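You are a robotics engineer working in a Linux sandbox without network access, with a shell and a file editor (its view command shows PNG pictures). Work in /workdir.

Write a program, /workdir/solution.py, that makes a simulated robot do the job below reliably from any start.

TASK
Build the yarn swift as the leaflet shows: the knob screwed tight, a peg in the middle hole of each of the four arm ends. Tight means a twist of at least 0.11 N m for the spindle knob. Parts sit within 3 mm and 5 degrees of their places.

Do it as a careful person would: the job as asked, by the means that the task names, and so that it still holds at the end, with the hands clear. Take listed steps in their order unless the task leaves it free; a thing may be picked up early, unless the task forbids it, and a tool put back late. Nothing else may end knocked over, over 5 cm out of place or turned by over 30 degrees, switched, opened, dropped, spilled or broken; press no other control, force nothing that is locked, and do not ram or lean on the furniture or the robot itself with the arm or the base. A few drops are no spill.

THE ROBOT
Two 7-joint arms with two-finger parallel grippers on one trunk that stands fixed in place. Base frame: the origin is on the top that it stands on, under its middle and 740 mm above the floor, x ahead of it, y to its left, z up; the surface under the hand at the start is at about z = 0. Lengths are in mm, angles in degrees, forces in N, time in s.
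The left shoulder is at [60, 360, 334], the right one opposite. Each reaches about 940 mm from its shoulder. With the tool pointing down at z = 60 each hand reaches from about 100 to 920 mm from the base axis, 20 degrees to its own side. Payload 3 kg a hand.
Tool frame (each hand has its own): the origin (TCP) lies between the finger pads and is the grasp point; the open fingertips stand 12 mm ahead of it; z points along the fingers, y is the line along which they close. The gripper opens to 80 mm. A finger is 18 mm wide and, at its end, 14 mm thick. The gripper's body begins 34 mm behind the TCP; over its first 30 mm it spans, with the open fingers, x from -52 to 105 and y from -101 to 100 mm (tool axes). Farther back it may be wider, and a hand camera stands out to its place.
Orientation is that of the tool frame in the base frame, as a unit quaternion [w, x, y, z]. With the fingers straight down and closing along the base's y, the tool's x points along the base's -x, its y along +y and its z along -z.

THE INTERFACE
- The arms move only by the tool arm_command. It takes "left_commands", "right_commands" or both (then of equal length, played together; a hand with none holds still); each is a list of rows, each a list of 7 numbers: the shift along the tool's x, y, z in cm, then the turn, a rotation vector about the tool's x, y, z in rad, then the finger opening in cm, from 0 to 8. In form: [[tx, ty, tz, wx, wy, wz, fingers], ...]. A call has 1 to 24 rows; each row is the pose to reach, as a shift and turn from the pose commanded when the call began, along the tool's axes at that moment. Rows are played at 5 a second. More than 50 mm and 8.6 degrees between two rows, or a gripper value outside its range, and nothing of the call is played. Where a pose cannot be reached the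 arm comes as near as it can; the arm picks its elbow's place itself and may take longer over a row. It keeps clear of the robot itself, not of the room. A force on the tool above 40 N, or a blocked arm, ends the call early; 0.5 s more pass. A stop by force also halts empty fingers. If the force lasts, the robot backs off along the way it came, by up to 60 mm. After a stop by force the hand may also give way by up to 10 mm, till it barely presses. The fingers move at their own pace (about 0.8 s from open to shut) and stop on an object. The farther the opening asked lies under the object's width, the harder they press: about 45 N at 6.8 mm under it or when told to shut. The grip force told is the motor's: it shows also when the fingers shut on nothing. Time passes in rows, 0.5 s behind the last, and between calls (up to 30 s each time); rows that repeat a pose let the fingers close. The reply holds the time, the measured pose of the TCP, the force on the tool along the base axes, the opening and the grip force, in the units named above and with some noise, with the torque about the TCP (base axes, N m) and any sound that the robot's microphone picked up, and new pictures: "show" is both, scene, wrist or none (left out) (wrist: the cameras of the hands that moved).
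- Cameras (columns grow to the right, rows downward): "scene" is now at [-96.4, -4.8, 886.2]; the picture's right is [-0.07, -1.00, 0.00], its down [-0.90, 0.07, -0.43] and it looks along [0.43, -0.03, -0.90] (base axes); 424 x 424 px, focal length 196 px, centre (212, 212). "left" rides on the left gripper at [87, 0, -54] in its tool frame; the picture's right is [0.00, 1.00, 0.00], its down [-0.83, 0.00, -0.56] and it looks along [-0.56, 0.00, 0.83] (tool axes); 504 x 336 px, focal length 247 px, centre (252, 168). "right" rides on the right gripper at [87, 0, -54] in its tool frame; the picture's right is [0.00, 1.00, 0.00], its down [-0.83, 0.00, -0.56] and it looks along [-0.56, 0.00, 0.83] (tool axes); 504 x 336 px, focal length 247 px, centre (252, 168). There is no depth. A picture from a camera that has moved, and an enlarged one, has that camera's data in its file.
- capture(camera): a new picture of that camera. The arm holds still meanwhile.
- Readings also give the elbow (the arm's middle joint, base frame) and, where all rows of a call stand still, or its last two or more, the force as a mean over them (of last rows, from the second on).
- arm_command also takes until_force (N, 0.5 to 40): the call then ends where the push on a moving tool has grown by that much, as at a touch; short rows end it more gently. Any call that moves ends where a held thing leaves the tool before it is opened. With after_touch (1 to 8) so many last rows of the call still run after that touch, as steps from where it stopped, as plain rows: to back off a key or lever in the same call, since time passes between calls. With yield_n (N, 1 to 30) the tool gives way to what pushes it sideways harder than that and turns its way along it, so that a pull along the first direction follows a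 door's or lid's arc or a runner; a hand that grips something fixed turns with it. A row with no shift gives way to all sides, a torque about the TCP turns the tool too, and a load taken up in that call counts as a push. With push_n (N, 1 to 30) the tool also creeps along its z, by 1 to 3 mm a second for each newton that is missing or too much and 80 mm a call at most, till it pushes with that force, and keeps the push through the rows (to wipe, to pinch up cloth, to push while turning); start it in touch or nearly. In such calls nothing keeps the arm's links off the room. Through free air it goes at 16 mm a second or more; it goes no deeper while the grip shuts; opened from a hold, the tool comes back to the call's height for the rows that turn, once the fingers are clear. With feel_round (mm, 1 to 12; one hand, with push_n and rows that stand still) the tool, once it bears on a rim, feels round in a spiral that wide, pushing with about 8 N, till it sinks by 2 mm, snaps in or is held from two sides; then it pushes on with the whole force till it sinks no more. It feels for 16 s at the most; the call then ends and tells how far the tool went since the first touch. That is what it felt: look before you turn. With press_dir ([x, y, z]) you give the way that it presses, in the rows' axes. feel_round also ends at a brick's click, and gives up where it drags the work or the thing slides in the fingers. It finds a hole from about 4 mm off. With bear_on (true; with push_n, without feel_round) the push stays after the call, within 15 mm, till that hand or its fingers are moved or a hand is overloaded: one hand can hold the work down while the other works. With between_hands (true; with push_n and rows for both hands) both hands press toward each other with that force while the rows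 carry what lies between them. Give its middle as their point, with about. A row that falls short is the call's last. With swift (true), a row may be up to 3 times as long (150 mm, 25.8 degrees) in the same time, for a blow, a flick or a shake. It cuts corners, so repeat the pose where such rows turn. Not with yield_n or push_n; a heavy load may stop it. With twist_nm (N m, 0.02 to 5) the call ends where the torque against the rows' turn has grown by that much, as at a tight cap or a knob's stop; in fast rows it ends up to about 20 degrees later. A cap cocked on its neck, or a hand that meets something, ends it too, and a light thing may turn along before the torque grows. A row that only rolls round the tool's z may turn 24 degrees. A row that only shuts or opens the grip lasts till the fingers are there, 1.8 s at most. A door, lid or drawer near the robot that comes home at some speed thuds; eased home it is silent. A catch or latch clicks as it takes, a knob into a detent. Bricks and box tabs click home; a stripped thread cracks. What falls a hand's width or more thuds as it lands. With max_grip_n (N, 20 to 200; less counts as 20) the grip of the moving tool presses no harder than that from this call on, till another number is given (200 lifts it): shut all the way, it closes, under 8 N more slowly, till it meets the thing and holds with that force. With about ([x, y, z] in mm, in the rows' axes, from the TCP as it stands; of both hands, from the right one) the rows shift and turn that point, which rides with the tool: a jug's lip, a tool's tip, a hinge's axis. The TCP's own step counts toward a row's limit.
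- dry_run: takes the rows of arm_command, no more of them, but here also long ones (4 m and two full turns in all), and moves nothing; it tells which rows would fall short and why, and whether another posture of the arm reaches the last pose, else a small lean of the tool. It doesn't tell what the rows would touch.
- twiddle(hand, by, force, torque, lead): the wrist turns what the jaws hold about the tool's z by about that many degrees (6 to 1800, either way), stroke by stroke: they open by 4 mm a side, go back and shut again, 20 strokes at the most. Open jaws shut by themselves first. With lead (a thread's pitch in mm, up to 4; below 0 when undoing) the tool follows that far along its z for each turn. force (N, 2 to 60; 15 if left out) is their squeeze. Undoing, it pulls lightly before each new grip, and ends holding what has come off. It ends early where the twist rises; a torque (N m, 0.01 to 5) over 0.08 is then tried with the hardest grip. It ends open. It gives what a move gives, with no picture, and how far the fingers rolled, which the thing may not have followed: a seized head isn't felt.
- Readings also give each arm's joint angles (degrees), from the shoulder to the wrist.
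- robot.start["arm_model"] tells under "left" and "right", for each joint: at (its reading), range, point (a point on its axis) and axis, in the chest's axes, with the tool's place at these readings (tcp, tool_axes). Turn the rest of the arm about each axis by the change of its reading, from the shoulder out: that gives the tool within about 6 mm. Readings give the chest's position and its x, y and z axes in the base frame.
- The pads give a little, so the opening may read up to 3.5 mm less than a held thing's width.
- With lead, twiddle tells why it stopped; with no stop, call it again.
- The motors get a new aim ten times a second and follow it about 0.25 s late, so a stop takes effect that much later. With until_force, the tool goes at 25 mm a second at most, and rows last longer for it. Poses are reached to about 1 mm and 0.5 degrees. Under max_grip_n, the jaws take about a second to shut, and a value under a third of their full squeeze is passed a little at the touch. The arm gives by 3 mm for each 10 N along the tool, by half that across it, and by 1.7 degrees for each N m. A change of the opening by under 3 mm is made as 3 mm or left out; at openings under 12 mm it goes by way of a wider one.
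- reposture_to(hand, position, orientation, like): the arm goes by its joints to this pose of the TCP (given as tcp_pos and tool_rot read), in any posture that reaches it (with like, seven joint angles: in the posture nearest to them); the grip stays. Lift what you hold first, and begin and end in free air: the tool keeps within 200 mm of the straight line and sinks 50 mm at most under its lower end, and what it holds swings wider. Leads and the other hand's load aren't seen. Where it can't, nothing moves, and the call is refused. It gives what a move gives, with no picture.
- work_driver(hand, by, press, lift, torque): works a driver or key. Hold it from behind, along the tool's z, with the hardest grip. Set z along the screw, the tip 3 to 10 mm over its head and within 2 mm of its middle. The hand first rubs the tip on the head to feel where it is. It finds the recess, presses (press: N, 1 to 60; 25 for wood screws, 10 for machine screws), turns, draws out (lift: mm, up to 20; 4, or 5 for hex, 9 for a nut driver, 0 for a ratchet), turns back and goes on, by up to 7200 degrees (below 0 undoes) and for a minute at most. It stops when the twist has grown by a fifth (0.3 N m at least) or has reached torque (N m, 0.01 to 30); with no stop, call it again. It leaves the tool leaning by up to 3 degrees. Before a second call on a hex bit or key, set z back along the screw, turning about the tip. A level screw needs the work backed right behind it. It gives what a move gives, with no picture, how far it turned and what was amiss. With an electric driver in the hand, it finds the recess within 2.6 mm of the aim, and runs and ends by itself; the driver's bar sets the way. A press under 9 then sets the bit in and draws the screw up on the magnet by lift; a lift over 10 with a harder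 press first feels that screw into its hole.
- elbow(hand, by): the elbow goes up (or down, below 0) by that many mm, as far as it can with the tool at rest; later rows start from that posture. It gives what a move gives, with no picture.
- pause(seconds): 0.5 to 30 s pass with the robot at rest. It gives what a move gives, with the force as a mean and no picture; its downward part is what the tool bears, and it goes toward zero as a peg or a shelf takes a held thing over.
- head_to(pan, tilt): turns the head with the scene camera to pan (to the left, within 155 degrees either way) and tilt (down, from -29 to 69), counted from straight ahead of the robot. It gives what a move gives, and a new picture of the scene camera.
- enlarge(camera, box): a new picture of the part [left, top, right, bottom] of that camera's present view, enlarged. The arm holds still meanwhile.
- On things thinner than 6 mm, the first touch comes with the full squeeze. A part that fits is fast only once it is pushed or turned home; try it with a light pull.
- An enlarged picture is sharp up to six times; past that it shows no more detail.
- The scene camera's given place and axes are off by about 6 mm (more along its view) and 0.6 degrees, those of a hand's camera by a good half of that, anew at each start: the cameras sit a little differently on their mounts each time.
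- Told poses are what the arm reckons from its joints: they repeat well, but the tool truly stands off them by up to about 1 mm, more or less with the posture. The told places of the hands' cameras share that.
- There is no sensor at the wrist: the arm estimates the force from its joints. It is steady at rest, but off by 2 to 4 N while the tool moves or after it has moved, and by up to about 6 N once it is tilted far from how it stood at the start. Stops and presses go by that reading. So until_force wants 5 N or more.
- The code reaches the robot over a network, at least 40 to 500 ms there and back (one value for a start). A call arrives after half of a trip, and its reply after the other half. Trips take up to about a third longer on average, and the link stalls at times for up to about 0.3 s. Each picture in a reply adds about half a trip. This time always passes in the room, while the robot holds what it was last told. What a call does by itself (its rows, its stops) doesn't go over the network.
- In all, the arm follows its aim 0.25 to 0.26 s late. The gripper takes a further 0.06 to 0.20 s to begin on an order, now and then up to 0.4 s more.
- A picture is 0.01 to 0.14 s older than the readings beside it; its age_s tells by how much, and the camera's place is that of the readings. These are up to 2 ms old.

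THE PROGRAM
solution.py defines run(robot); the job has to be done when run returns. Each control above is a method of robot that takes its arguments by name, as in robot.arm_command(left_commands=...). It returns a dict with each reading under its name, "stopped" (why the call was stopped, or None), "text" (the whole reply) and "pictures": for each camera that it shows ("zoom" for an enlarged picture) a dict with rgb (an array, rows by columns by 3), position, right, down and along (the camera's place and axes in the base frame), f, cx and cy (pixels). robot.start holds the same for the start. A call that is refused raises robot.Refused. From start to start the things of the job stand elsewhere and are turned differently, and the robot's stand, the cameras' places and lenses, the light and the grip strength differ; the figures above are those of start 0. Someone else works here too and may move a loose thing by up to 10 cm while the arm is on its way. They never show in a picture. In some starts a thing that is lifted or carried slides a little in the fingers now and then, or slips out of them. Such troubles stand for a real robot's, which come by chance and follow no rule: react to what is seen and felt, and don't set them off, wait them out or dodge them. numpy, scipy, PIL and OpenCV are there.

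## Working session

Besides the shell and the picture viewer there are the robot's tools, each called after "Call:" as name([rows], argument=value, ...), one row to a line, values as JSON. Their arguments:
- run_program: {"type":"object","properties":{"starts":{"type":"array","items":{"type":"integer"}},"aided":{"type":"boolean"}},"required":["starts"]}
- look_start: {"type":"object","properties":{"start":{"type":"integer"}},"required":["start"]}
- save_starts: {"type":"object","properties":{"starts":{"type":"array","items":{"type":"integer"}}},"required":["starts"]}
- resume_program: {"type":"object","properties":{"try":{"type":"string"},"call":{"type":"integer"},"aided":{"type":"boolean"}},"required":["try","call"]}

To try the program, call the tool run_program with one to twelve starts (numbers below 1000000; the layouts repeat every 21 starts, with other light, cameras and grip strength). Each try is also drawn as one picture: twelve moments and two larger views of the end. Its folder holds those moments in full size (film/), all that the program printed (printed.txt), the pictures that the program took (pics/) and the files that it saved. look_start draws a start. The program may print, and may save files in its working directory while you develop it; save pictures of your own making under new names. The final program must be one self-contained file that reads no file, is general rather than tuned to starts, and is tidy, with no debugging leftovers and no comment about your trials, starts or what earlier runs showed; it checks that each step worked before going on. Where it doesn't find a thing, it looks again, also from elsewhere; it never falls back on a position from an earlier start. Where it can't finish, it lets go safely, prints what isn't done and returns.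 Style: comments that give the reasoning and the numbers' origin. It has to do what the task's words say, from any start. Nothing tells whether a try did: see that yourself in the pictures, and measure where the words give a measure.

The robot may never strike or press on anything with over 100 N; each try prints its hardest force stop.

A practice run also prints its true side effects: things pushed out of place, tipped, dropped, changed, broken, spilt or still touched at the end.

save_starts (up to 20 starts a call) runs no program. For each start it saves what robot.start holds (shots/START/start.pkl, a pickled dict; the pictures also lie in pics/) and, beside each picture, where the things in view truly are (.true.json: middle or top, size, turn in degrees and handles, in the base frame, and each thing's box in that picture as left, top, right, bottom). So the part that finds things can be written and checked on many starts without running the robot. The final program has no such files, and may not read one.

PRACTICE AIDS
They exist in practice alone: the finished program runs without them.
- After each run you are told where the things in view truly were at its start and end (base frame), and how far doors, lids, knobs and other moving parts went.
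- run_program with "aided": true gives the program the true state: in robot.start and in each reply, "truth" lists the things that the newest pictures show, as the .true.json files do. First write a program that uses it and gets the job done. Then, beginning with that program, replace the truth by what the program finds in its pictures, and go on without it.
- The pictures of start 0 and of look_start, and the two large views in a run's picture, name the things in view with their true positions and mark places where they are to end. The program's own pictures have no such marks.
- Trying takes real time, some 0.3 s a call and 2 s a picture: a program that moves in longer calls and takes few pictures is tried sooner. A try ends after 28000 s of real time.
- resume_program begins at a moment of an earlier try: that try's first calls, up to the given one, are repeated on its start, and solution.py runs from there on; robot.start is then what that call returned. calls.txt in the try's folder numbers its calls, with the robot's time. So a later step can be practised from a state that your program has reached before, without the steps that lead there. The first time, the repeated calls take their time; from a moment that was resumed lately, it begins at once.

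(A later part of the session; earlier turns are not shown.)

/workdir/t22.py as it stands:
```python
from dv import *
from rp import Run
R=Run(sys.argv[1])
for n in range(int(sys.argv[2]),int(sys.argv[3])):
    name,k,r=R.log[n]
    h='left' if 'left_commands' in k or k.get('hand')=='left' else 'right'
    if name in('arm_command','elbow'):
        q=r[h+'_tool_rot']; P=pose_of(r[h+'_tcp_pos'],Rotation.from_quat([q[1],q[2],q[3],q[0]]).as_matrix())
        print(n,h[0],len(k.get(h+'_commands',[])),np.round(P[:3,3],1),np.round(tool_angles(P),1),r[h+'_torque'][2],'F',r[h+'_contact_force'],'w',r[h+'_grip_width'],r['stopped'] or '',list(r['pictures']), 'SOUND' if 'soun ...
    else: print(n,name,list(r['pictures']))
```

Call:
run_program(starts=[109,110,111,112,113,114,126,127,128,129,130,131])

```text
start 109: the program ran to its end; ended at 1077 s after 722 calls; force stops 0; side effects: none; picture: runs/039_start109/film.png
truly, at the start (base frame, mm): cross foot middle [410.0, -315.0, 22.0], turned 90.0 degrees; swift spacer middle [515.0, -230.0, 31.0], turned 90.0 degrees; swift arm middle [627.0, -354.0, 20.0], turned 76.0 degrees; nylon washer middle [515.0, -310.0, 15.0], turned 90.0 degrees; swift arm middle [620.0, 216.0, 20.0], turned 90.0 degrees; nylon washer middle [324.0, 155.0, 4.0], turned 0.0 degrees; yarn peg middle [415.0, 170.0, 66.0], turned 90.0 degrees; yarn peg middle [415.0, 228.0, 66.0], turned 90.0 degrees; yarn peg middle [415.0, 286.0, 66.0], turned 90.0 degrees; yarn peg middle [415.0, 344.0, 66.0], turned 90.0 degrees; spindle knob middle [515.0, 280.0, 22.0], turned 90.0 degrees; swift foot with spindle middle [515.0, -20.0, 67.0], turned 90.0 degrees; grey project board middle [515.0, -20.0, 16.0], turned 90.0 degrees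; yarn swift leaflet middle [180.0, -1.0, 133.0], turned 92.0 degrees
truly, at the end (base frame, mm): cross foot middle [515.0, -20.0, 22.0], turned -180.0 degrees; swift spacer middle [515.0, -21.0, 53.0], turned 150.0 degrees; swift arm middle [515.0, -20.0, 90.0], turned 136.0 degrees; nylon washer middle [515.0, -20.0, 103.0], turned 149.0 degrees; swift arm middle [515.0, -20.0, 90.0], turned 46.0 degrees; yarn peg middle [627.0, -128.0, 133.0], turned 45.0 degrees; yarn peg middle [408.0, -132.0, 133.0], turned 16.0 degrees; yarn peg middle [623.0, 91.0, 133.0], turned 15.0 degrees; yarn peg middle [404.0, 87.0, 133.0], turned 46.0 degrees; spindle knob middle [515.0, -21.0, 119.0], turned 53.0 degrees; orange t-shirt middle [339.0, 569.0, 31.0], its own corners (two of the hem, then the upper outer ends) [[327.0, 601.0, 9.0], [320.0, 575.0, 1.0], [252.0, 511.0, 1.0], [438.0, 596.0, 2.0]], the middle of its top edge [355.0, 525.0, 2.0], 22% lying open
[526] The knob holds against 0.36 N m.
[722] The swift is built.
calls 722 cpu 61

start 110: the program ran to its end; ended at 1055 s after 720 calls; force stops 0; side effects: none; picture: runs/039_start110/film.png
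truly, at the start (base frame, mm): cross foot middle [410.0, -315.0, 22.0], turned 90.0 degrees; swift spacer middle [515.0, -230.0, 31.0], turned 90.0 degrees; swift arm middle [645.0, -274.0, 20.0], turned 80.0 degrees; nylon washer middle [515.0, -310.0, 15.0], turned 90.0 degrees; swift arm middle [620.0, 216.0, 20.0], turned 90.0 degrees; nylon washer middle [319.0, -105.0, 4.0], turned -86.0 degrees; yarn peg middle [415.0, 170.0, 66.0], turned 90.0 degrees; yarn peg middle [415.0, 228.0, 66.0], turned 90.0 degrees; yarn peg middle [415.0, 286.0, 66.0], turned 90.0 degrees; yarn peg middle [415.0, 344.0, 66.0], turned 90.0 degrees; spindle knob middle [515.0, 280.0, 22.0], turned 90.0 degrees; swift foot with spindle middle [515.0, -20.0, 67.0], turned 90.0 degrees; orange t-shirt middle [339.0, 569.0, 31.0], its own corners (two of the hem, then the upper outer ends) [[327.0, 601.0, 9.0], [320.0, 575.0, 1.0], [252.0, 511.0, 1.0], [438.0, 596.0, 2.0]], the middle of its top edge [355.0, 525.0, 2.0], 22% lying open; grey project board middle [515.0, -20.0, 16.0], turned 90.0 degrees
truly, at the end (base frame, mm): cross foot middle [516.0, -20.0, 22.0], turned -180.0 degrees; swift spacer middle [516.0, -20.0, 53.0], turned 147.0 degrees; swift arm middle [516.0, -20.0, 90.0], turned 136.0 degrees; nylon washer middle [516.0, -20.0, 103.0], turned 150.0 degrees; swift arm middle [516.0, -20.0, 90.0], turned 45.0 degrees; yarn peg middle [627.0, -129.0, 133.0], turned 44.0 degrees; yarn peg middle [407.0, -130.0, 133.0], turned 14.0 degrees; yarn peg middle [625.0, 90.0, 133.0], turned 46.0 degrees; yarn peg middle [406.0, 89.0, 133.0], turned 47.0 degrees; spindle knob middle [516.0, -20.0, 119.0], turned 54.0 degrees; orange t-shirt middle [339.0, 569.0, 31.0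], its own corners (two of the hem, then the upper outer ends) [[327.0, 601.0, 9.0], [320.0, 575.0, 1.0], [252.0, 511.0, 1.0], [438.0, 596.0, 2.0]], the middle of its top edge [355.0, 525.0, 2.0], 22% lying open
[527] The knob holds against 0.39 N m.
[720] The swift is built.
calls 720 cpu 61

start 111: the program ran to its end; ended at 1243 s after 745 calls; force stops 0; side effects: none; picture: runs/039_start111/film.png
truly, at the start (base frame, mm): cross foot middle [410.0, -315.0, 22.0], turned 90.0 degrees; swift spacer middle [515.0, -230.0, 31.0], turned 90.0 degrees; swift arm middle [662.0, -204.0, 20.0], turned -81.0 degrees; nylon washer middle [515.0, -310.0, 15.0], turned 90.0 degrees; swift arm middle [620.0, 216.0, 20.0], turned 90.0 degrees; nylon washer middle [286.0, 413.0, 4.0], turned -173.0 degrees; yarn peg middle [415.0, 170.0, 66.0], turned 90.0 degrees; yarn peg middle [415.0, 228.0, 66.0], turned 90.0 degrees; yarn peg middle [415.0, 286.0, 66.0], turned 90.0 degrees; yarn peg middle [415.0, 344.0, 66.0], turned 90.0 degrees; spindle knob middle [515.0, 280.0, 22.0], turned 90.0 degrees; swift foot with spindle middle [515.0, -20.0, 67.0], turned 90.0 degrees; grey project board middle [515.0, -20.0, 16.0], turned 90.0 degrees; yarn swift leaflet middle [192.0, -1.0, 133.0], turned 94.0 degrees; orange t-shirt middle [339.0, 569.0, 31.0], its own corners (two of the hem, then the upper outer ends) [[327.0, 601.0, 9.0], [320.0, 575.0, 1.0], [252.0, 511.0, 1.0], [438.0, 596.0, 2.0]], the middle of its top edge [355.0, 525.0, 2.0], 22% lying open
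truly, at the end (base frame, mm): cross foot middle [515.0, -20.0, 22.0], turned -180.0 degrees; swift spacer middle [515.0, -20.0, 53.0], turned 31.0 degrees; swift arm middle [515.0, -20.0, 90.0], turned -44.0 degrees; swift arm middle [515.0, -20.0, 90.0], turned 45.0 degrees; nylon washer middle [515.0, -20.0, 103.0], turned 158.0 degrees; yarn peg middle [625.0, -128.0, 133.0], turned 45.0 degrees; yarn peg middle [406.0, -130.0, 133.0], turned 15.0 degrees; yarn peg middle [624.0, 91.0, 133.0], turned 46.0 degrees; yarn peg middle [404.0, 89.0, 133.0], turned 44.0 degrees; spindle knob middle [515.0, -20.0, 119.0], turned 60.0 degrees; orange t-shirt middle [339.0, 569.0, 31.0], its own corners (two of the hem, then the upper outer ends) [[327.0, 601.0, 9.0], [320.0, 575.0, 1.0], [252.0, 511.0, 1.0], [438.0, 596.0, 2.0]], the middle of its top edge [355.0, 525.0, 2.0], 22% lying open
[215] Once more: the washer has moved.
[564] The knob holds against 0.29 N m.
[745] The swift is built.
calls 745 cpu 69

start 112: the program ran to its end; ended at 1031 s after 719 calls; force stops 0; side effects: none; picture: runs/039_start112/film.png
truly, at the start (base frame, mm): cross foot middle [410.0, -315.0, 22.0], turned 90.0 degrees; swift spacer middle [515.0, -230.0, 31.0], turned 90.0 degrees; swift arm middle [573.0, -312.0, 20.0], turned 88.0 degrees; nylon washer middle [515.0, -310.0, 15.0], turned 90.0 degrees; swift arm middle [620.0, 216.0, 20.0], turned 90.0 degrees; yarn peg middle [415.0, 170.0, 66.0], turned 90.0 degrees; yarn peg middle [415.0, 228.0, 66.0], turned 90.0 degrees; yarn peg middle [415.0, 286.0, 66.0], turned 90.0 degrees; yarn peg middle [415.0, 344.0, 66.0], turned 90.0 degrees; spindle knob middle [481.0, 288.0, 22.0], turned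 -122.0 degrees; swift foot with spindle middle [515.0, -20.0, 67.0], turned 90.0 degrees; grey project board middle [515.0, -20.0, 16.0], turned 90.0 degrees; yarn swift leaflet middle [202.0, -43.0, 133.0], turned 96.0 degrees; orange t-shirt middle [338.0, 569.0, 31.0], its own corners (two of the hem, then the upper outer ends) [[327.0, 601.0, 9.0], [320.0, 575.0, 1.0], [252.0, 511.0, 1.0], [438.0, 597.0, 2.0]], the middle of its top edge [355.0, 526.0, 2.0], 22% lying open
truly, at the end (base frame, mm): cross foot middle [515.0, -21.0, 22.0], turned -179.0 degrees; swift spacer middle [516.0, -20.0, 53.0], turned 144.0 degrees; swift arm middle [516.0, -20.0, 90.0], turned 136.0 degrees; nylon washer middle [516.0, -20.0, 103.0], turned 151.0 degrees; swift arm middle [516.0, -20.0, 90.0], turned 46.0 degrees; yarn peg middle [627.0, -129.0, 133.0], turned 47.0 degrees; yarn peg middle [624.0, 91.0, 133.0], turned 46.0 degrees; yarn peg middle [405.0, 88.0, 133.0], turned 45.0 degrees; spindle knob middle [515.0, -21.0, 119.0], turned 168.0 degrees; orange t-shirt middle [338.0, 569.0, 31.0], its own corners (two of the hem, then the upper outer ends) [[327.0, 601.0, 9.0], [320.0, 575.0, 1.0], [252.0, 511.0, 1.0], [438.0, 597.0, 2.0]], the middle of its top edge [355.0, 526.0, 2.0], 22% lying open
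[53] Once more: the cross foot slipped out of the fingers.
[529] The knob holds against 0.36 N m.
[719] The swift is built.
calls 719 cpu 72

start 113: the program ran to its end; ended at 1119 s after 726 calls; force stops 0; side effects: none; picture: runs/039_start113/film.png
truly, at the start (base frame, mm): cross foot middle [410.0, -265.0, 22.0], turned 90.0 degrees; swift spacer middle [515.0, -180.0, 31.0], turned 90.0 degrees; swift arm middle [592.0, -300.0, 20.0], turned 95.0 degrees; nylon washer middle [515.0, -260.0, 15.0], turned 90.0 degrees; swift arm middle [620.0, 266.0, 20.0], turned 90.0 degrees; nylon washer middle [363.0, 474.0, 13.0], turned -114.0 degrees; yarn peg middle [415.0, 220.0, 66.0], turned 90.0 degrees; yarn peg middle [415.0, 278.0, 66.0], turned 90.0 degrees; yarn peg middle [415.0, 336.0, 66.0], turned 90.0 degrees; yarn peg middle [415.0, 394.0, 66.0], turned 90.0 degrees; spindle knob middle [515.0, 330.0, 22.0], turned 90.0 degrees; swift foot with spindle middle [515.0, 30.0, 67.0], turned 90.0 degrees; grey project board middle [515.0, 30.0, 16.0], turned 90.0 degrees; orange t-shirt middle [339.0, 619.0, 31.0], its own corners (two of the hem, then the upper outer ends) [[327.0, 651.0, 9.0], [320.0, 625.0, 1.0], [252.0, 561.0, 1.0], [438.0, 646.0, 2.0]], the middle of its top edge [355.0, 575.0, 2.0], 22% lying open
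truly, at the end (base frame, mm): cross foot middle [516.0, 30.0, 22.0], turned -180.0 degrees; swift spacer middle [516.0, 30.0, 53.0], turned -180.0 degrees; swift arm middle [516.0, 30.0, 90.0], turned 135.0 degrees; swift arm middle [516.0, 30.0, 90.0], turned 45.0 degrees; nylon washer middle [516.0, 30.0, 103.0], turned -167.0 degrees; yarn peg middle [626.0, -78.0, 133.0], turned 45.0 degrees; yarn peg middle [626.0, 140.0, 133.0], turned 45.0 degrees; yarn peg middle [406.0, 139.0, 133.0], turned 45.0 degrees; spindle knob middle [516.0, 30.0, 119.0], turned 59.0 degrees; orange t-shirt middle [339.0, 619.0, 31.0], its own corners (two of the hem, then the upper outer ends) [[327.0, 651.0, 9.0], [320.0, 625.0, 1.0], [252.0, 561.0, 1.0], [438.0, 646.0, 2.0]], the middle of its top edge [355.0, 575.0, 2.0], 22% lying open
[223] Once more: the arm slipped out of the fingers.
[544] The knob holds against 0.32 N m.
[726] The swift is built.
calls 726 cpu 78

start 114: the program ran to its end; ended at 1114 s after 755 calls; force stops 0; side effects: none; picture: runs/039_start114/film.png
truly, at the start (base frame, mm): cross foot middle [410.0, -315.0, 22.0], turned 90.0 degrees; swift spacer middle [515.0, -230.0, 31.0], turned 90.0 degrees; swift arm middle [620.0, -256.0, 20.0], turned 90.0 degrees; nylon washer middle [515.0, -310.0, 15.0], turned 90.0 degrees; swift arm middle [620.0, 216.0, 20.0], turned 90.0 degrees; nylon washer middle [437.0, 17.0, 15.0], turned -168.0 degrees; yarn peg middle [415.0, 170.0, 66.0], turned 90.0 degrees; yarn peg middle [415.0, 228.0, 66.0], turned 90.0 degrees; yarn peg middle [415.0, 286.0, 66.0], turned 90.0 degrees; yarn peg middle [415.0, 344.0, 66.0], turned 90.0 degrees; spindle knob middle [515.0, 280.0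, 22.0], turned 90.0 degrees; swift foot with spindle middle [515.0, -20.0, 67.0], turned 90.0 degrees; grey project board middle [515.0, -20.0, 16.0], turned 90.0 degrees; orange t-shirt middle [339.0, 569.0, 31.0], its own corners (two of the hem, then the upper outer ends) [[327.0, 601.0, 9.0], [320.0, 575.0, 1.0], [252.0, 511.0, 1.0], [438.0, 596.0, 2.0]], the middle of its top edge [355.0, 525.0, 2.0], 22% lying open
truly, at the end (base frame, mm): cross foot middle [515.0, -20.0, 22.0], turned -180.0 degrees; swift spacer middle [515.0, -20.0, 53.0], turned 32.0 degrees; swift arm middle [515.0, -20.0, 90.0], turned 135.0 degrees; nylon washer middle [515.0, -20.0, 103.0], turned 150.0 degrees; swift arm middle [515.0, -20.0, 90.0], turned 45.0 degrees; yarn peg middle [625.0, -129.0, 133.0], turned 44.0 degrees; yarn peg middle [406.0, -131.0, 133.0], turned 16.0 degrees; yarn peg middle [624.0, 90.0, 133.0], turned 46.0 degrees; yarn peg middle [404.0, 89.0, 133.0], turned 43.0 degrees; spindle knob middle [515.0, -20.0, 119.0], turned 23.0 degrees; orange t-shirt middle [339.0, 569.0, 31.0], its own corners (two of the hem, then the upper outer ends) [[327.0, 601.0, 9.0], [320.0, 575.0, 1.0], [252.0, 511.0, 1.0], [438.0, 596.0, 2.0]], the middle of its top edge [355.0, 525.0, 2.0], 22% lying open
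[555] The knob holds against 0.20 N m.
[755] The swift is built.
calls 755 cpu 68

start 126: the program ran to its end; ended at 1299 s after 767 calls; force stops 0; side effects: none; picture: runs/039_start126/film.png
truly, at the start (base frame, mm): cross foot middle [410.0, -315.0, 22.0], turned 90.0 degrees; swift spacer middle [515.0, -230.0, 31.0], turned 90.0 degrees; swift arm middle [620.0, -256.0, 20.0], turned 90.0 degrees; swift arm middle [620.0, 216.0, 20.0], turned 90.0 degrees; yarn peg middle [415.0, 344.0, 66.0], turned 90.0 degrees; spindle knob middle [515.0, 280.0, 22.0], turned 90.0 degrees; swift foot with spindle middle [515.0, -20.0, 67.0], turned 90.0 degrees; grey project board middle [515.0, -20.0, 16.0], turned 90.0 degrees; orange t-shirt middle [339.0, 569.0, 31.0], its own corners (two of the hem, then the upper outer ends) [[327.0, 601.0, 9.0], [320.0, 575.0, 1.0], [252.0, 511.0, 1.0], [438.0, 596.0, 2.0]], the middle of its top edge [355.0, 525.0, 2.0], 22% lying open
truly, at the end (base frame, mm): cross foot middle [515.0, -20.0, 22.0], turned -179.0 degrees; swift spacer middle [515.0, -21.0, 53.0], turned 151.0 degrees; swift arm middle [515.0, -20.0, 90.0], turned 136.0 degrees; swift arm middle [515.0, -20.0, 90.0], turned 46.0 degrees; nylon washer middle [515.0, -20.0, 103.0], turned 0.0 degrees; yarn peg middle [626.0, -129.0, 133.0], turned 47.0 degrees; yarn peg middle [407.0, -132.0, 133.0], turned 16.0 degrees; yarn peg middle [623.0, 91.0, 133.0], turned 46.0 degrees; yarn peg middle [404.0, 88.0, 133.0], turned 45.0 degrees; spindle knob middle [516.0, -20.0, 119.0], turned 54.0 degrees; orange t-shirt middle [339.0, 569.0, 31.0], its own corners (two of the hem, then the upper outer ends) [[327.0, 601.0, 9.0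], [320.0, 575.0, 1.0], [252.0, 511.0, 1.0], [438.0, 596.0, 2.0]], the middle of its top edge [355.0, 525.0, 2.0], 22% lying open
[557] The knob holds against 0.17 N m.
[767] The swift is built.
calls 767 cpu 70

start 127: the program ran to its end; ended at 1239 s after 771 calls; force stops 0; side effects: none; picture: runs/039_start127/film.png
truly, at the start (base frame, mm): cross foot middle [410.0, -365.0, 22.0], turned 90.0 degrees; swift spacer middle [515.0, -280.0, 31.0], turned 90.0 degrees; swift arm middle [651.0, -310.0, 20.0], turned 75.0 degrees; nylon washer middle [515.0, -360.0, 15.0], turned 90.0 degrees; swift arm middle [620.0, 166.0, 20.0], turned 90.0 degrees; nylon washer middle [377.0, -107.0, 15.0], turned 89.0 degrees; yarn peg middle [415.0, 120.0, 66.0], turned 90.0 degrees; yarn peg middle [415.0, 178.0, 66.0], turned 90.0 degrees; yarn peg middle [415.0, 236.0, 66.0], turned 90.0 degrees; yarn peg middle [415.0, 294.0, 66.0], turned 90.0 degrees; spindle knob middle [353.0, 222.0, 12.0], turned -62.0 degrees; swift foot with spindle middle [515.0, -70.0, 67.0], turned 90.0 degrees; grey project board middle [515.0, -70.0, 16.0], turned 90.0 degrees
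truly, at the end (base frame, mm): cross foot middle [515.0, -69.0, 22.0], turned -179.0 degrees; swift spacer middle [516.0, -69.0, 53.0], turned 31.0 degrees; swift arm middle [515.0, -69.0, 90.0], turned -44.0 degrees; nylon washer middle [515.0, -69.0, 103.0], turned 150.0 degrees; swift arm middle [515.0, -69.0, 90.0], turned 45.0 degrees; yarn peg middle [626.0, -177.0, 133.0], turned 76.0 degrees; yarn peg middle [407.0, -179.0, 133.0], turned -14.0 degrees; yarn peg middle [624.0, 41.0, 133.0], turned 76.0 degrees; yarn peg middle [405.0, 39.0, 133.0], turned 44.0 degrees; spindle knob middle [515.0, -69.0, 119.0], turned 6.0 degrees; orange t-shirt middle [339.0, 519.0, 31.0], its own corners (two of the hem, then the upper outer ends) [[327.0, 551.0, 9.0], [320.0, 525.0, 1.0], [252.0, 461.0, 1.0], [438.0, 546.0, 2.0]], the middle of its top edge [355.0, 475.0, 2.0], 22% lying open
[374] Once more: the knob is not where it was.
[575] The knob holds against 0.40 N m.
[771] The swift is built.
calls 771 cpu 96

start 128: the program ran to its end; ended at 1115 s after 714 calls; force stops 0; side effects: none; picture: runs/039_start128/film.png
truly, at the start (base frame, mm): cross foot middle [410.0, -315.0, 22.0], turned 90.0 degrees; swift spacer middle [515.0, -230.0, 31.0], turned 90.0 degrees; swift arm middle [601.0, -375.0, 20.0], turned 83.0 degrees; nylon washer middle [515.0, -310.0, 15.0], turned 90.0 degrees; swift arm middle [620.0, 216.0, 20.0], turned 90.0 degrees; nylon washer middle [294.0, 238.0, 4.0], turned -50.0 degrees; yarn peg middle [415.0, 170.0, 66.0], turned 90.0 degrees; yarn peg middle [415.0, 228.0, 66.0], turned 90.0 degrees; yarn peg middle [415.0, 286.0, 66.0], turned 90.0 degrees; yarn peg middle [415.0, 344.0, 66.0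], turned 90.0 degrees; spindle knob middle [474.0, 273.0, 22.0], turned 5.0 degrees; swift foot with spindle middle [515.0, -20.0, 67.0], turned 90.0 degrees; grey project board middle [515.0, -20.0, 16.0], turned 90.0 degrees; orange t-shirt middle [339.0, 569.0, 31.0], its own corners (two of the hem, then the upper outer ends) [[327.0, 601.0, 9.0], [320.0, 575.0, 1.0], [252.0, 511.0, 1.0], [438.0, 596.0, 2.0]], the middle of its top edge [355.0, 525.0, 2.0], 22% lying open
truly, at the end (base frame, mm): cross foot middle [516.0, -20.0, 22.0], turned 178.0 degrees; swift spacer middle [516.0, -20.0, 53.0], turned 28.0 degrees; swift arm middle [516.0, -20.0, 90.0], turned 133.0 degrees; swift arm middle [516.0, -21.0, 90.0], turned 43.0 degrees; nylon washer middle [516.0, -20.0, 103.0], turned 9.0 degrees; yarn peg middle [623.0, -133.0, 133.0], turned 45.0 degrees; yarn peg middle [403.0, -127.0, 133.0], turned 43.0 degrees; yarn peg middle [629.0, 86.0, 133.0], turned 12.0 degrees; yarn peg middle [410.0, 92.0, 133.0], turned 42.0 degrees; spindle knob middle [516.0, -20.0, 119.0], turned -82.0 degrees; orange t-shirt middle [339.0, 569.0, 31.0], its own corners (two of the hem, then the upper outer ends) [[327.0, 601.0, 9.0], [320.0, 575.0, 1.0], [252.0, 511.0, 1.0], [438.0, 596.0, 2.0]], the middle of its top edge [355.0, 525.0, 2.0], 22% lying open
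[542] The knob holds against 0.40 N m.
[714] The swift is built.
calls 714 cpu 70

start 129: the program ran to its end; ended at 1126 s after 723 calls; force stops 0; side effects: none; picture: runs/039_start129/film.png
truly, at the start (base frame, mm): 
truly, at the end (base frame, mm): cross foot middle [516.0, -20.0, 22.0], turned 178.0 degrees; swift spacer middle [516.0, -20.0, 53.0], turned 148.0 degrees; swift arm middle [516.0, -20.0, 90.0], turned 133.0 degrees; nylon washer middle [516.0, -20.0, 103.0], turned 148.0 degrees; swift arm middle [516.0, -21.0, 90.0], turned 43.0 degrees; yarn peg middle [622.0, -133.0, 133.0], turned 73.0 degrees; yarn peg middle [403.0, -127.0, 133.0], turned 9.0 degrees; yarn peg middle [629.0, 85.0, 133.0], turned 43.0 degrees; yarn peg middle [410.0, 93.0, 133.0], turned 43.0 degrees; spindle knob middle [516.0, -20.0, 119.0], turned 27.0 degrees; orange t-shirt middle [339.0, 569.0, 31.0], its own corners (two of the hem, then the upper outer ends) [[327.0, 601.0, 9.0], [320.0, 575.0, 1.0], [252.0, 511.0, 1.0], [438.0, 596.0, 2.0]], the middle of its top edge [355.0, 525.0, 2.0], 22% lying open
[551] The knob holds against 0.35 N m.
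[723] The swift is built.
calls 723 cpu 66

start 130: the program ran to its end; ended at 1299 s after 765 calls; force stops 0; side effects: none; picture: runs/039_start130/film.png
truly, at the start (base frame, mm): cross foot middle [410.0, -315.0, 22.0], turned 90.0 degrees; swift spacer middle [515.0, -230.0, 31.0], turned 90.0 degrees; swift arm middle [627.0, -354.0, 20.0], turned 76.0 degrees; nylon washer middle [515.0, -310.0, 15.0], turned 90.0 degrees; swift arm middle [620.0, 216.0, 20.0], turned 90.0 degrees; nylon washer middle [324.0, 156.0, 4.0], turned 0.0 degrees; yarn peg middle [415.0, 170.0, 66.0], turned 90.0 degrees; yarn peg middle [415.0, 228.0, 66.0], turned 90.0 degrees; yarn peg middle [415.0, 286.0, 66.0], turned 90.0 degrees; yarn peg middle [415.0, 344.0, 66.0], turned 90.0 degrees; spindle knob middle [515.0, 280.0, 22.0], turned 90.0 degrees; swift foot with spindle middle [515.0, -20.0, 67.0], turned 90.0 degrees; grey project board middle [515.0, -20.0, 16.0], turned 90.0 degrees
truly, at the end (base frame, mm): cross foot middle [515.0, -20.0, 22.0], turned -179.0 degrees; swift spacer middle [515.0, -19.0, 53.0], turned 31.0 degrees; swift arm middle [515.0, -19.0, 90.0], turned 135.0 degrees; nylon washer middle [515.0, -20.0, 103.0], turned 149.0 degrees; swift arm middle [515.0, -20.0, 90.0], turned 45.0 degrees; yarn peg middle [625.0, -128.0, 133.0], turned 46.0 degrees; yarn peg middle [405.0, -129.0, 133.0], turned 16.0 degrees; yarn peg middle [625.0, 90.0, 133.0], turned 14.0 degrees; yarn peg middle [405.0, 90.0, 133.0], turned 45.0 degrees; spindle knob middle [515.0, -20.0, 119.0], turned 54.0 degrees; orange t-shirt middle [338.0, 569.0, 31.0], its own corners (two of the hem, then the upper outer ends) [[327.0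, 601.0, 9.0], [320.0, 575.0, 1.0], [252.0, 511.0, 1.0], [438.0, 597.0, 2.0]], the middle of its top edge [355.0, 526.0, 2.0], 22% lying open
[576] The knob holds against 0.30 N m.
[765] The swift is built.
calls 765 cpu 71

start 131: the program ran to its end; ended at 1110 s after 730 calls; force stops 0; side effects: none; picture: runs/039_start131/film.png
truly, at the start (base frame, mm): cross foot middle [410.0, -315.0, 22.0], turned 90.0 degrees; swift spacer middle [515.0, -230.0, 31.0], turned 90.0 degrees; swift arm middle [645.0, -274.0, 20.0], turned 80.0 degrees; nylon washer middle [515.0, -310.0, 15.0], turned 90.0 degrees; swift arm middle [620.0, 216.0, 20.0], turned 90.0 degrees; nylon washer middle [319.0, -105.0, 4.0], turned -86.0 degrees; yarn peg middle [415.0, 170.0, 66.0], turned 90.0 degrees; yarn peg middle [415.0, 228.0, 66.0], turned 90.0 degrees; yarn peg middle [415.0, 286.0, 66.0], turned 90.0 degrees; yarn peg middle [415.0, 344.0, 66.0], turned 90.0 degrees; spindle knob middle [515.0, 280.0, 22.0], turned 90.0 degrees; swift foot with spindle middle [515.0, -20.0, 67.0], turned 90.0 degrees; grey project board middle [515.0, -20.0, 16.0], turned 90.0 degrees; orange t-shirt middle [339.0, 569.0, 31.0], its own corners (two of the hem, then the upper outer ends) [[327.0, 601.0, 9.0], [320.0, 575.0, 1.0], [252.0, 511.0, 1.0], [438.0, 596.0, 2.0]], the middle of its top edge [355.0, 525.0, 2.0], 22% lying open
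truly, at the end (base frame, mm): cross foot middle [516.0, -19.0, 22.0], turned -179.0 degrees; swift spacer middle [516.0, -20.0, 53.0], turned -179.0 degrees; swift arm middle [516.0, -20.0, 90.0], turned 137.0 degrees; nylon washer middle [516.0, -19.0, 103.0], turned 152.0 degrees; swift arm middle [516.0, -19.0, 90.0], turned 46.0 degrees; yarn peg middle [628.0, -126.0, 133.0], turned 46.0 degrees; yarn peg middle [408.0, -131.0, 133.0], turned 17.0 degrees; yarn peg middle [623.0, 92.0, 133.0], turned 46.0 degrees; yarn peg middle [403.0, 87.0, 133.0], turned 46.0 degrees; spindle knob middle [516.0, -20.0, 119.0], turned 61.0 degrees; orange t-shirt middle [339.0, 569.0, 31.0], its own corners (two of the hem, then the upper outer ends) [[327.0, 601.0, 9.0], [320.0, 575.0, 1.0], [252.0, 511.0, 1.0], [438.0, 596.0, 2.0]], the middle of its top edge [355.0, 525.0, 2.0], 22% lying open
[526] The knob holds against 0.19 N m.
[730] The swift is built.
calls 730 cpu 64
```

```bash
cd /workdir && for a in "039_start126 545 560" "039_start131 516 529" "039_start114 545 558"; do echo == $a; python3 t22.py $a | cut -c1-150; done; grep -h "holds [TF]" runs/03[789]_*/trace.txt
```

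```text
== 039_start126 545 560
545 l 2 [515.5 -19.4 127.6] [-19.2  -0.2  -0. ] 0.02 F [-0.2, -0.3, -1.3] w 33.0  [] 
546 l 3 [516.  -19.5 127.6] [-19.2  -0.3  -0.1] 0.0 F [-3.5, 5.0, 16.8] w 33.0  [] 
547 l 20 [516.8 -20.1 127.4] [-39.3  -0.5  -0. ] 0.02 F [0.8, 1.0, 1.5] w 33.0 stopped in row 7 (left hand): the torque grew by the amount asked; the 
548 l 3 [517.3 -20.2 127.4] [-39.3  -0.5  -0. ] 0.04 F [-3.9, 5.3, 18.1] w 33.0  [] 
549 l 1 [517.6 -20.  127.3] [-39.3  -0.6  -0.1] 0.04 F [-3.9, 5.2, 18.3] w 33.0  ['left'] 
550 l 2 [517.8 -20.2 127.2] [-41.1  -0.9  -0.1] 0.26 F [-3.7, 4.0, 16.0] w 33.0  [] 
551 l 1 [517.8 -20.3 127.2] [-41.1  -0.9  -0.1] 0.21 F [-3.6, 4.0, 15.9] w 33.0  ['left'] 
552 l 2 [518.2 -20.5 127.1] [-43.5  -0.6  -0.1] 0.11 F [-1.3, 3.5, 15.1] w 33.0  [] 
553 l 1 [518.2 -20.5 127.1] [-43.5  -0.6  -0.1] 0.08 F [-1.5, 3.7, 15.8] w 33.0  ['left'] 
554 l 2 [518.2 -20.6 126.8] [-45.9  -0.6  -0.1] 0.12 F [-0.8, 3.5, 15.0] w 33.0  [] 
555 l 1 [518.3 -20.6 126.8] [-46.1  -0.6  -0.1] 0.08 F [-0.8, 3.3, 14.9] w 33.0  ['left'] 
556 l 2 [518.2 -20.6 126.6] [-48.5  -0.7  -0.2] 0.27 F [0.7, 1.5, 12.1] w 32.8  [] 
557 l 1 [518.2 -20.6 126.6] [-48.6  -0.8  -0.2] 0.24 F [1.3, 1.5, 12.0] w 32.8  ['left'] 
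558 l 1 [517.2 -20.2 126.6] [-49.   -0.7  -0.2] 0.01 F [0.9, -0.6, 0.2] w 32.8  [] 
559 l 2 [517.2 -20.2 126.6] [-49.   -0.5  -0.2] -0.06 F [-1.4, 1.5, 0.0] w 45.8  [] 
== 039_start131 516 529
516 l 1 [517.8 -19.4 127. ] [-26.2  -0.6  -0. ] 0.13 F [-3.2, 4.4, 16.0] w 33.1  ['left'] 
517 l 2 [518.  -19.4 127. ] [-28.8  -0.6   0.1] 0.3 F [-3.6, 1.6, 15.4] w 33.1  [] 
518 l 1 [518.  -19.4 127. ] [-29.   -0.6   0.1] 0.24 F [-3.6, 1.6, 15.6] w 33.1  ['left'] 
519 l 2 [518.4 -19.4 126.9] [-31.1  -0.7   0. ] 0.29 F [-1.8, 1.2, 14.3] w 33.1  [] 
520 l 1 [518.2 -19.3 126.9] [-31.4  -0.8  -0.1] 0.26 F [-2.1, 1.4, 14.8] w 33.1  ['left'] 
521 l 2 [518.6 -19.6 126.9] [-33.8  -0.8  -0.2] 0.22 F [-1.5, 3.6, 15.3] w 33.1  [] 
522 l 1 [518.6 -19.6 126.9] [-33.8  -0.8  -0.2] 0.19 F [-1.5, 3.5, 15.3] w 33.1  ['left'] 
523 l 2 [518.6 -19.6 126.9] [-36.5  -0.8  -0.1] 0.13 F [0.9, 0.0, 12.8] w 33.1  [] 
524 l 1 [518.6 -19.6 126.9] [-36.6  -0.8  -0.1] 0.14 F [0.6, 0.1, 12.6] w 33.1  ['left'] 
525 l 2 [518.7 -19.7 126.9] [-39.2  -1.   -0.2] 0.13 F [0.8, -0.8, 11.9] w 32.8  [] 
526 l 1 [518.7 -19.7 126.9] [-39.3  -1.   -0.2] 0.12 F [0.5, -0.8, 11.8] w 32.8  ['left'] 
527 l 1 [517.4 -18.9 126.8] [-39.6  -0.8  -0.2] 0.02 F [2.8, -1.9, -0.7] w 32.8  [] 
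528 l 2 [517.4 -18.9 126.8] [-39.6  -0.4   0.1] -0.12 F [1.1, -0.3, -1.0] w 45.8  [] 
== 039_start114 545 558
545 l 1 [515.9 -19.7 126.7] [-51.8  -0.6  -0. ] 0.07 F [-3.1, 5.8, 16.4] w 32.6  ['left'] 
546 l 2 [516.  -19.8 126.7] [-54.   -0.6   0.1] 0.17 F [-3.6, 4.6, 17.2] w 32.6  [] 
547 l 1 [516.  -19.8 126.7] [-54.1  -0.5  -0. ] 0.15 F [-3.4, 4.5, 17.1] w 32.6  ['left'] 
548 l 2 [516.2 -19.8 126.7] [-56.5  -0.6   0.1] 0.25 F [-5.3, 4.7, 17.9] w 32.6  [] 
549 l 1 [516.3 -19.8 126.7] [-56.5  -0.6   0.1] 0.21 F [-4.5, 5.0, 17.6] w 32.6  ['left'] 
550 l 2 [516.  -19.9 126.6] [-59.1  -0.6  -0.1] 0.11 F [-2.6, 6.1, 16.4] w 32.6  [] 
551 l 1 [516.  -19.9 126.6] [-59.1  -0.6  -0.1] 0.1 F [-2.5, 5.9, 16.3] w 32.6  ['left'] 
552 l 2 [516.4 -20.  126.5] [-61.3  -0.6  -0.2] 0.42 F [-2.3, 2.8, 15.2] w 32.6  [] 
553 l 1 [516.4 -20.  126.5] [-61.3  -0.6  -0.2] 0.39 F [-2.1, 2.9, 15.3] w 32.6  ['left'] 
554 l 2 [516.7 -20.3 126.4] [-63.5  -1.   -0.2] 0.39 F [-1.5, 2.2, 14.2] w 33.0  [] 
555 l 1 [516.7 -20.3 126.4] [-63.8  -1.   -0.2] 0.32 F [-1.6, 2.3, 14.4] w 33.0  ['left'] 
556 l 1 [516.  -19.5 126.5] [-64.2  -0.9  -0.3] 0.11 F [2.1, 0.1, -0.6] w 33.0  [] 
557 l 2 [515.1 -19.5 126.5] [-64.2  -0.4  -0.5] 0.21 F [1.5, 1.0, -0.5] w 45.8  [] 
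[546]   holds False at 2087 [-0.04, 0.02]
[569]   holds False at 2124 [0.21, 0.21, 0.07, 0.19, 0.17, -0.01, 0.04]
[583]   holds True at 2172 [0.28, 0.31]
[475]   holds False at 288 [0.09, -0.06]
[558]   holds False at 1771 [-0.02, -0.02]
[578]   holds False at 2015 [-0.02, 0.0]
[598]   holds False at 2022 [0.2, 0.17, 0.13, 0.05, -0.01]
[621]   holds False at 2070 [0.19, 0.13, 0.15, 0.18, 0.02, 0.05, -0.07]
[650]   holds True at 2093 [0.2, 0.1, 0.18, 0.18, 0.37, 0.4, 0.26, 0.17, 0.25, 0.44]
[458]   holds False at 720 [0.13, 0.1, 0.13, 0.14, 0.08, -0.12]
[528]   holds False at 1838 [0.14, 0.02, 0.16, 0.05, -0.05]
[548]   holds False at 2036 [0.01, 0.12]
[567]   holds False at 2053 [0.28, 0.14, 0.1, 0.01, -0.07]
[597]   holds False at 2137 [0.22, 0.11, 0.11, 0.14, 0.1, 0.11, 0.1, 0.01, 0.14, 0.09]
[611]   holds True at 2171 [0.29, 0.42]
[463]   holds False at 576 [0.17, 0.1, 0.06, 0.04, 0.0]
[540]   holds False at 1923 [0.12, -0.08]
[559]   holds False at 1982 [0.2, 0.06, 0.08, 0.07, 0.01]
[580]   holds False at 2075 [-0.03, 0.01]
[602]   holds True at 2168 [0.55, 0.45]
[397]   holds False at 0 [-0.2, -0.21]
[424]   holds False at 390 [0.04, 0.0]
[459]   holds False at 808 [0.11, 0.17, 0.16, 0.17, 0.03, 0.01]
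[533]   holds False at 2004 [0.09, 0.1, 0.08, 0.01]
[569]   holds False at 2129 [0.21, 0.06, 0.2, 0.17, 0.33, 0.31, 0.32, 0.24, 0.22, 0.23]
[583]   holds False at 2164 [-0.04, -0.1]
[599]   holds True at 2169 [0.39, 0.46, 0.3]
[561]   holds True at 2087 [0.17, 0.22, 0.18, 0.27, 0.33, 0.38]
[550]   holds False at 2088 [0.25, 0.24, 0.37, 0.32, 0.23, 0.3, 0.29, 0.21, 0.28, 0.22]
[564]   holds True at 2172 [0.26, 0.34]
[533]   holds True at 2088 [0.33, 0.23]
[502]   holds False at 1728 [0.13, 0.16, 0.13, 0.09, 0.0, 0.08]
[529]   holds False at 1984 [0.08, -0.02]
[566]   holds False at 2076 [0.14, 0.29, 0.22, 0.2, 0.21, 0.34, 0.31, 0.21, 0.13, 0.23]
[580]   holds True at 2165 [0.35, 0.36]
[557]   holds True at 2159 [0.19, 0.17, 0.26, 0.3, 0.3]
[552]   holds False at 2087 [0.21, 0.19, 0.21, 0.2, 0.08, 0.23, 0.26, 0.18, 0.13, 0.18]
[568]   holds True at 2171 [0.33, 0.46, 0.49]
[577]   holds False at 2015 [0.06, 0.03]
[600]   holds False at 2082 [0.14, 0.1, 0.15, 0.1, 0.07, 0.06, 0.04]
[621]   holds True at 2158 [0.29, 0.25, 0.26, 0.19, 0.37, 0.47]
[528]   holds True at 2086 [0.2, 0.24, 0.15, 0.25, 0.23, 0.24, 0.39, 0.36, 0.41]
[549]   holds False at 2087 [0.13, 0.2, 0.18, 0.19, 0.19, 0.22, 0.23, 0.27, 0.26, 0.25]
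[564]   holds True at 2158 [0.32, 0.39, 0.42]
[521]   holds False at 2016 [0.08, 0.03]
[535]   holds False at 2033 [0.07, -0.05]
[548]   holds False at 2042 [-0.01, 0.1]
[564]   holds False at 2055 [0.15, 0.06, -0.05]
[578]   holds False at 2071 [0.03, 0.08]
[605]   holds True at 2079 [0.05, 0.26, 0.22, 0.29, 0.3, 0.35, 0.43, 0.51, 0.54]
[488]   holds False at 2016 [0.03, 0.01]
[501]   holds False at 2024 [-0.09, -0.06]
[515]   holds False at 2050 [-0.07, -0.02]
[529]   holds False at 2062 [0.0, 0.07]
[555]   holds True at 2101 [0.13, 0.23, 0.17, 0.21, 0.34, 0.15, 0.44, 0.5]
[582]   holds True at 2086 [0.29, 0.2, 0.21, 0.24, 0.21, 0.16, 0.26, 0.31, 0.3, 0.42]
[540]   holds True at 2088 [0.22, 0.33, 0.26, 0.2, 0.15, 0.24, 0.22, 0.21, 0.29]
[548]   holds True at 2088 [0.27, 0.38, 0.31]
[412]   holds False at 144 [-0.01, 0.16, 0.08, 0.07, 0.06]
[537]   holds True at 2125 [0.19, 0.2, 0.15, 0.21, 0.21, 0.12, 0.25, 0.31]
[536]   holds False at 1009 [0.29, 0.03, -0.03, -0.03]
[556]   holds False at 1235 [-0.1, -0.12]
[586]   holds False at 1398 [0.15, 0.15, 0.1, 0.1, 0.01, 0.03]
[625]   holds False at 1988 [0.2, 0.16, 0.04, -0.02]
[638]   holds False at 2010 [-0.0, 0.07]
[675]   holds False at 2129 [0.14, 0.16, 0.09, 0.16, 0.11, 0.09, 0.14, 0.3, 0.2, 0.16]
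[689]   holds True at 2167 [0.44, 0.45]
[425]   holds False at 288 [-0.04, 0.04]
[531]   holds False at 1990 [0.06, 0.19, 0.1, 0.09, 0.09, 0.01]
[557]   holds True at 2126 [0.15, 0.19, 0.28, 0.34, 0.37]
[552]   holds False at 2086 [0.08, 0.12, 0.11, 0.04, 0.18, 0.32, 0.26, 0.31, 0.36, 0.38]
[569]   holds True at 2165 [0.15, 0.14, 0.3, 0.35]
[622]   holds False at 2086 [0.16, 0.15, 0.14, 0.15, 0.15, 0.25, 0.25, 0.27, 0.11, 0.4]
[634]   holds True at 2178 [0.4]
[526]   holds True at 2089 [0.23, 0.34, 0.32, 0.41]
[527]   holds True at 2087 [0.23, 0.3, 0.31, 0.28, 0.19, 0.47, 0.49]
[564]   holds True at 2087 [0.19, 0.11, 0.15, 0.22, 0.23, 0.36, 0.28]
[529]   holds True at 2087 [0.24, 0.31, 0.41, 0.37]
[544]   holds True at 2087 [0.18, 0.21, 0.24, 0.15, 0.15, 0.24, 0.22, 0.25, 0.3, 0.42]
[555]   holds True at 2088 [0.07, 0.15, 0.01, 0.32, 0.29]
[457]   holds False at 719 [0.07, 0.08]
[557]   holds True at 2140 [0.26, 0.11, 0.12, 0.27]
[536]   holds False at 2016 [0.11, 0.05, 0.08, 0.02]
[549]   holds False at 2038 [0.03, -0.01]
[575]   holds True at 2068 [0.22, 0.21, 0.19, 0.25, 0.15, 0.37, 0.43, 0.4]
[520]   holds False at 2016 [0.06, 0.06]
[542]   holds True at 2108 [0.35, 0.48, 0.37]
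[551]   holds True at 2159 [0.14, 0.16, 0.25, 0.16, 0.28, 0.35, 0.4]
[462]   holds False at 1294 [-0.07, 0.21]
[492]   holds False at 1478 [0.08, 0.08, 0.12, 0.17, 0.07, 0.04, -0.0]
[526]   holds False at 1953 [-0.01, 0.08]
[547]   holds False at 2059 [-0.01, 0.02]
[560]   holds False at 2092 [0.01, 0.1]
[576]   holds True at 2163 [0.12, 0.34, 0.43]
[497]   holds False at 2087 [0.0, 0.06]
[526]   holds True at 2138 [0.11, 0.08, 0.13, 0.14, 0.18, 0.33, 0.32, 0.25, 0.16, 0.16]
```

View /workdir/runs/039_start113/film.png

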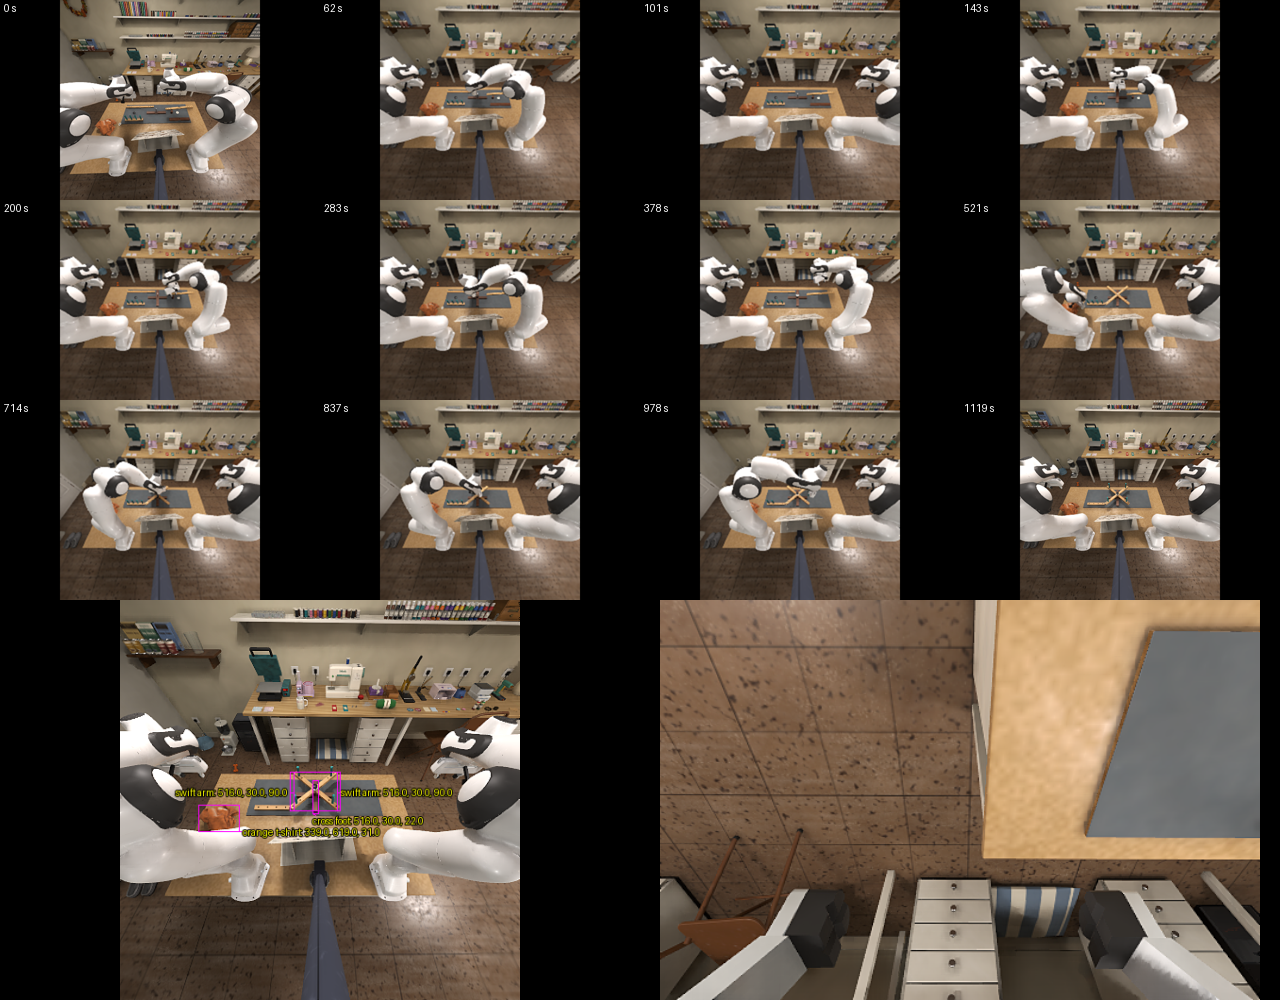

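```bash
cd /workdir && for a in "039_start126 540 565" "039_start131 500 535" "039_start114 540 562"; do set -- $a; echo == $a; awk -v a=$2 -v b=$3 '{n=substr($1,2)+0} n>=a&&n<=b&&/swift \[/' runs/$1/trace.txt; done; grep -h -m1 "^\[[0-9]*\] home" runs/03[89]_*/trace.txt | cut -c1-60
```

```text
== 039_start126 540 565
[543]   swift [515.4 -20.2  22. ] yaw 89.9 tilt 0.0 q 0.92 wheel 44.8
[549]   swift [516.8 -19.9  22. ] yaw 88.3 tilt 0.0 q 0.76 wheel 44.3
[551]   swift [517.1 -20.4  22. ] yaw 87.5 tilt 0.0 q 0.74 wheel 45.0
[553]   swift [518.1 -20.8  22. ] yaw 86.8 tilt 0.0 q 0.65 wheel 45.2
[555]   swift [518.6 -20.9  22. ] yaw 86.6 tilt 0.0 q 0.65 wheel 45.1
[557]   swift [519.7 -20.9  22. ] yaw 86.6 tilt 0.0 q 0.63 wheel 44.7
[560]   swift [518.2 -20.1  22. ] yaw 85.9 tilt 0.0 q 0.54 wheel 44.9
[563]   swift [516.8 -20.7  22. ] yaw 85.3 tilt 0.0 q 0.82 wheel 45.5
[565]   swift [517.3 -20.5  22. ] yaw 84.9 tilt 0.0 q 0.94 wheel 46.0
== 039_start131 500 535
[500]   swift [516.4 -19.3  22. ] yaw 89.9 tilt 0.0 q 0.74 wheel 45.6
[506]   swift [516.9 -18.7  22. ] yaw 92.4 tilt 0.0 q 0.89 wheel 44.0
[508]   swift [517.2 -19.1  22. ] yaw 92.4 tilt 0.0 q 0.87 wheel 44.2
[510]   swift [517.3 -18.8  22. ] yaw 92.3 tilt 0.0 q 0.89 wheel 44.1
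[512]   swift [517.1 -18.8  22. ] yaw 92.2 tilt 0.0 q 0.88 wheel 44.2
[514]   swift [517.4 -18.9  22. ] yaw 92.1 tilt 0.0 q 0.81 wheel 44.2
[516]   swift [517.2 -18.8  22. ] yaw 92.0 tilt 0.0 q 0.86 wheel 44.2
[518]   swift [517.5 -19.4  22. ] yaw 91.6 tilt 0.0 q 0.84 wheel 44.6
[520]   swift [518.2 -19.5  22. ] yaw 90.7 tilt 0.0 q 0.88 wheel 45.2
[522]   swift [519.4 -19.5  22. ] yaw 90.7 tilt 0.0 q 0.64 wheel 44.9
[524]   swift [519.5 -19.5  22. ] yaw 90.4 tilt 0.0 q 0.64 wheel 45.0
[526]   swift [519.4 -19.5  22. ] yaw 90.2 tilt 0.0 q 0.60 wheel 45.0
[529]   swift [517.9 -18.5  22. ] yaw 89.5 tilt 0.0 q 0.67 wheel 45.1
[532]   swift [517.1 -19.2  22. ] yaw 89.1 tilt 0.0 q 0.88 wheel 45.6
== 039_start114 540 562
[545]   swift [515.  -19.5  22. ] yaw 89.6 tilt 0.0 q 0.80 wheel 45.4
[547]   swift [515.2 -19.6  22. ] yaw 89.6 tilt 0.0 q 0.82 wheel 45.4
[549]   swift [515.1 -19.8  22. ] yaw 89.6 tilt 0.0 q 0.73 wheel 45.4
[551]   swift [515.1 -19.7  22. ] yaw 89.6 tilt 0.0 q 0.77 wheel 45.4
[553]   swift [516.7 -20.2  22. ] yaw 88.8 tilt 0.0 q 0.66 wheel 45.7
[555]   swift [517.2 -20.1  22. ] yaw 87.6 tilt 0.0 q 0.68 wheel 45.8
[558]   swift [516.3 -19.4  22. ] yaw 86.9 tilt 0.0 q 0.68 wheel 45.8
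[561]   swift [515.3 -19.7  22. ] yaw 86.4 tilt 0.0 q 0.83 wheel 46.3
[546] home [515.  -20.5  22. ] yaw 85.2 tilt 0.0 -> [515.4 -
[585] home [516.1 -68.3  22. ] yaw 85.7 tilt 0.0 -> [515.6 -
[611] home [516.4 -20.3  22. ] yaw 89.3 tilt 0.0 -> [516.4 -
[577] home [513.4 -20.7  22. ] yaw 88.1 tilt 0.0 -> [515.6 -
[588] home [515.8 -20.   22. ] yaw 89.0 tilt 0.0 -> [515.8 -
[559] home [515.4 -16.4  22. ] yaw 87.0 tilt 0.0 -> [515.  -
[566] home [517.3 -19.   22. ] yaw 85.8 tilt 0.0 -> [515.7 -
[556] home [514.4 -22.8  22. ] yaw 86.6 tilt 0.0 -> [515.1 -
[707] home [516.7 -14.9  22. ] yaw 87.6 tilt 0.0 -> [515.9 -
[563] home [514.5 -20.6  22. ] yaw 88.8 tilt 0.0 -> [514.5 -
[587] home [517.7  33.7  22. ] yaw 86.6 tilt 0.0 -> [514.3  
[653] home [516.  -23.6  22. ] yaw 76.8 tilt 0.0 -> [515.8 -
[547] home [517.4 -20.4  22. ] yaw 87.7 tilt 0.0 -> [516.  -
[547] home [516.4 -19.9  22. ] yaw 86.7 tilt 0.0 -> [515.7 -
[586] home [517.1 -21.7  22. ] yaw 87.0 tilt 0.0 -> [515.3 -
[551] home [517.  -22.3  22. ] yaw 86.6 tilt 0.0 -> [515.  -
[562] home [515.8  33.4  22. ] yaw 86.3 tilt 0.0 -> [515.3  
[577] home [515.3 -19.7  22. ] yaw 86.4 tilt 0.0 -> [514.9 -
[575] home [516.8 -20.7  22. ] yaw 85.3 tilt 0.0 -> [515.3 -
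[581] home [514.7 -67.9  22. ] yaw 87.5 tilt 0.0 -> [514.7 -
[548] home [516.  -20.8  22. ] yaw 87.4 tilt 0.0 -> [516.  -
[557] home [515.8 -20.9  22. ] yaw 87.4 tilt 0.0 -> [515.8 -
[582] home [515.6 -19.9  22. ] yaw 90.7 tilt 0.0 -> [515.6 -
[532] home [517.1 -19.2  22. ] yaw 89.1 tilt 0.0 -> [517.1 -
```

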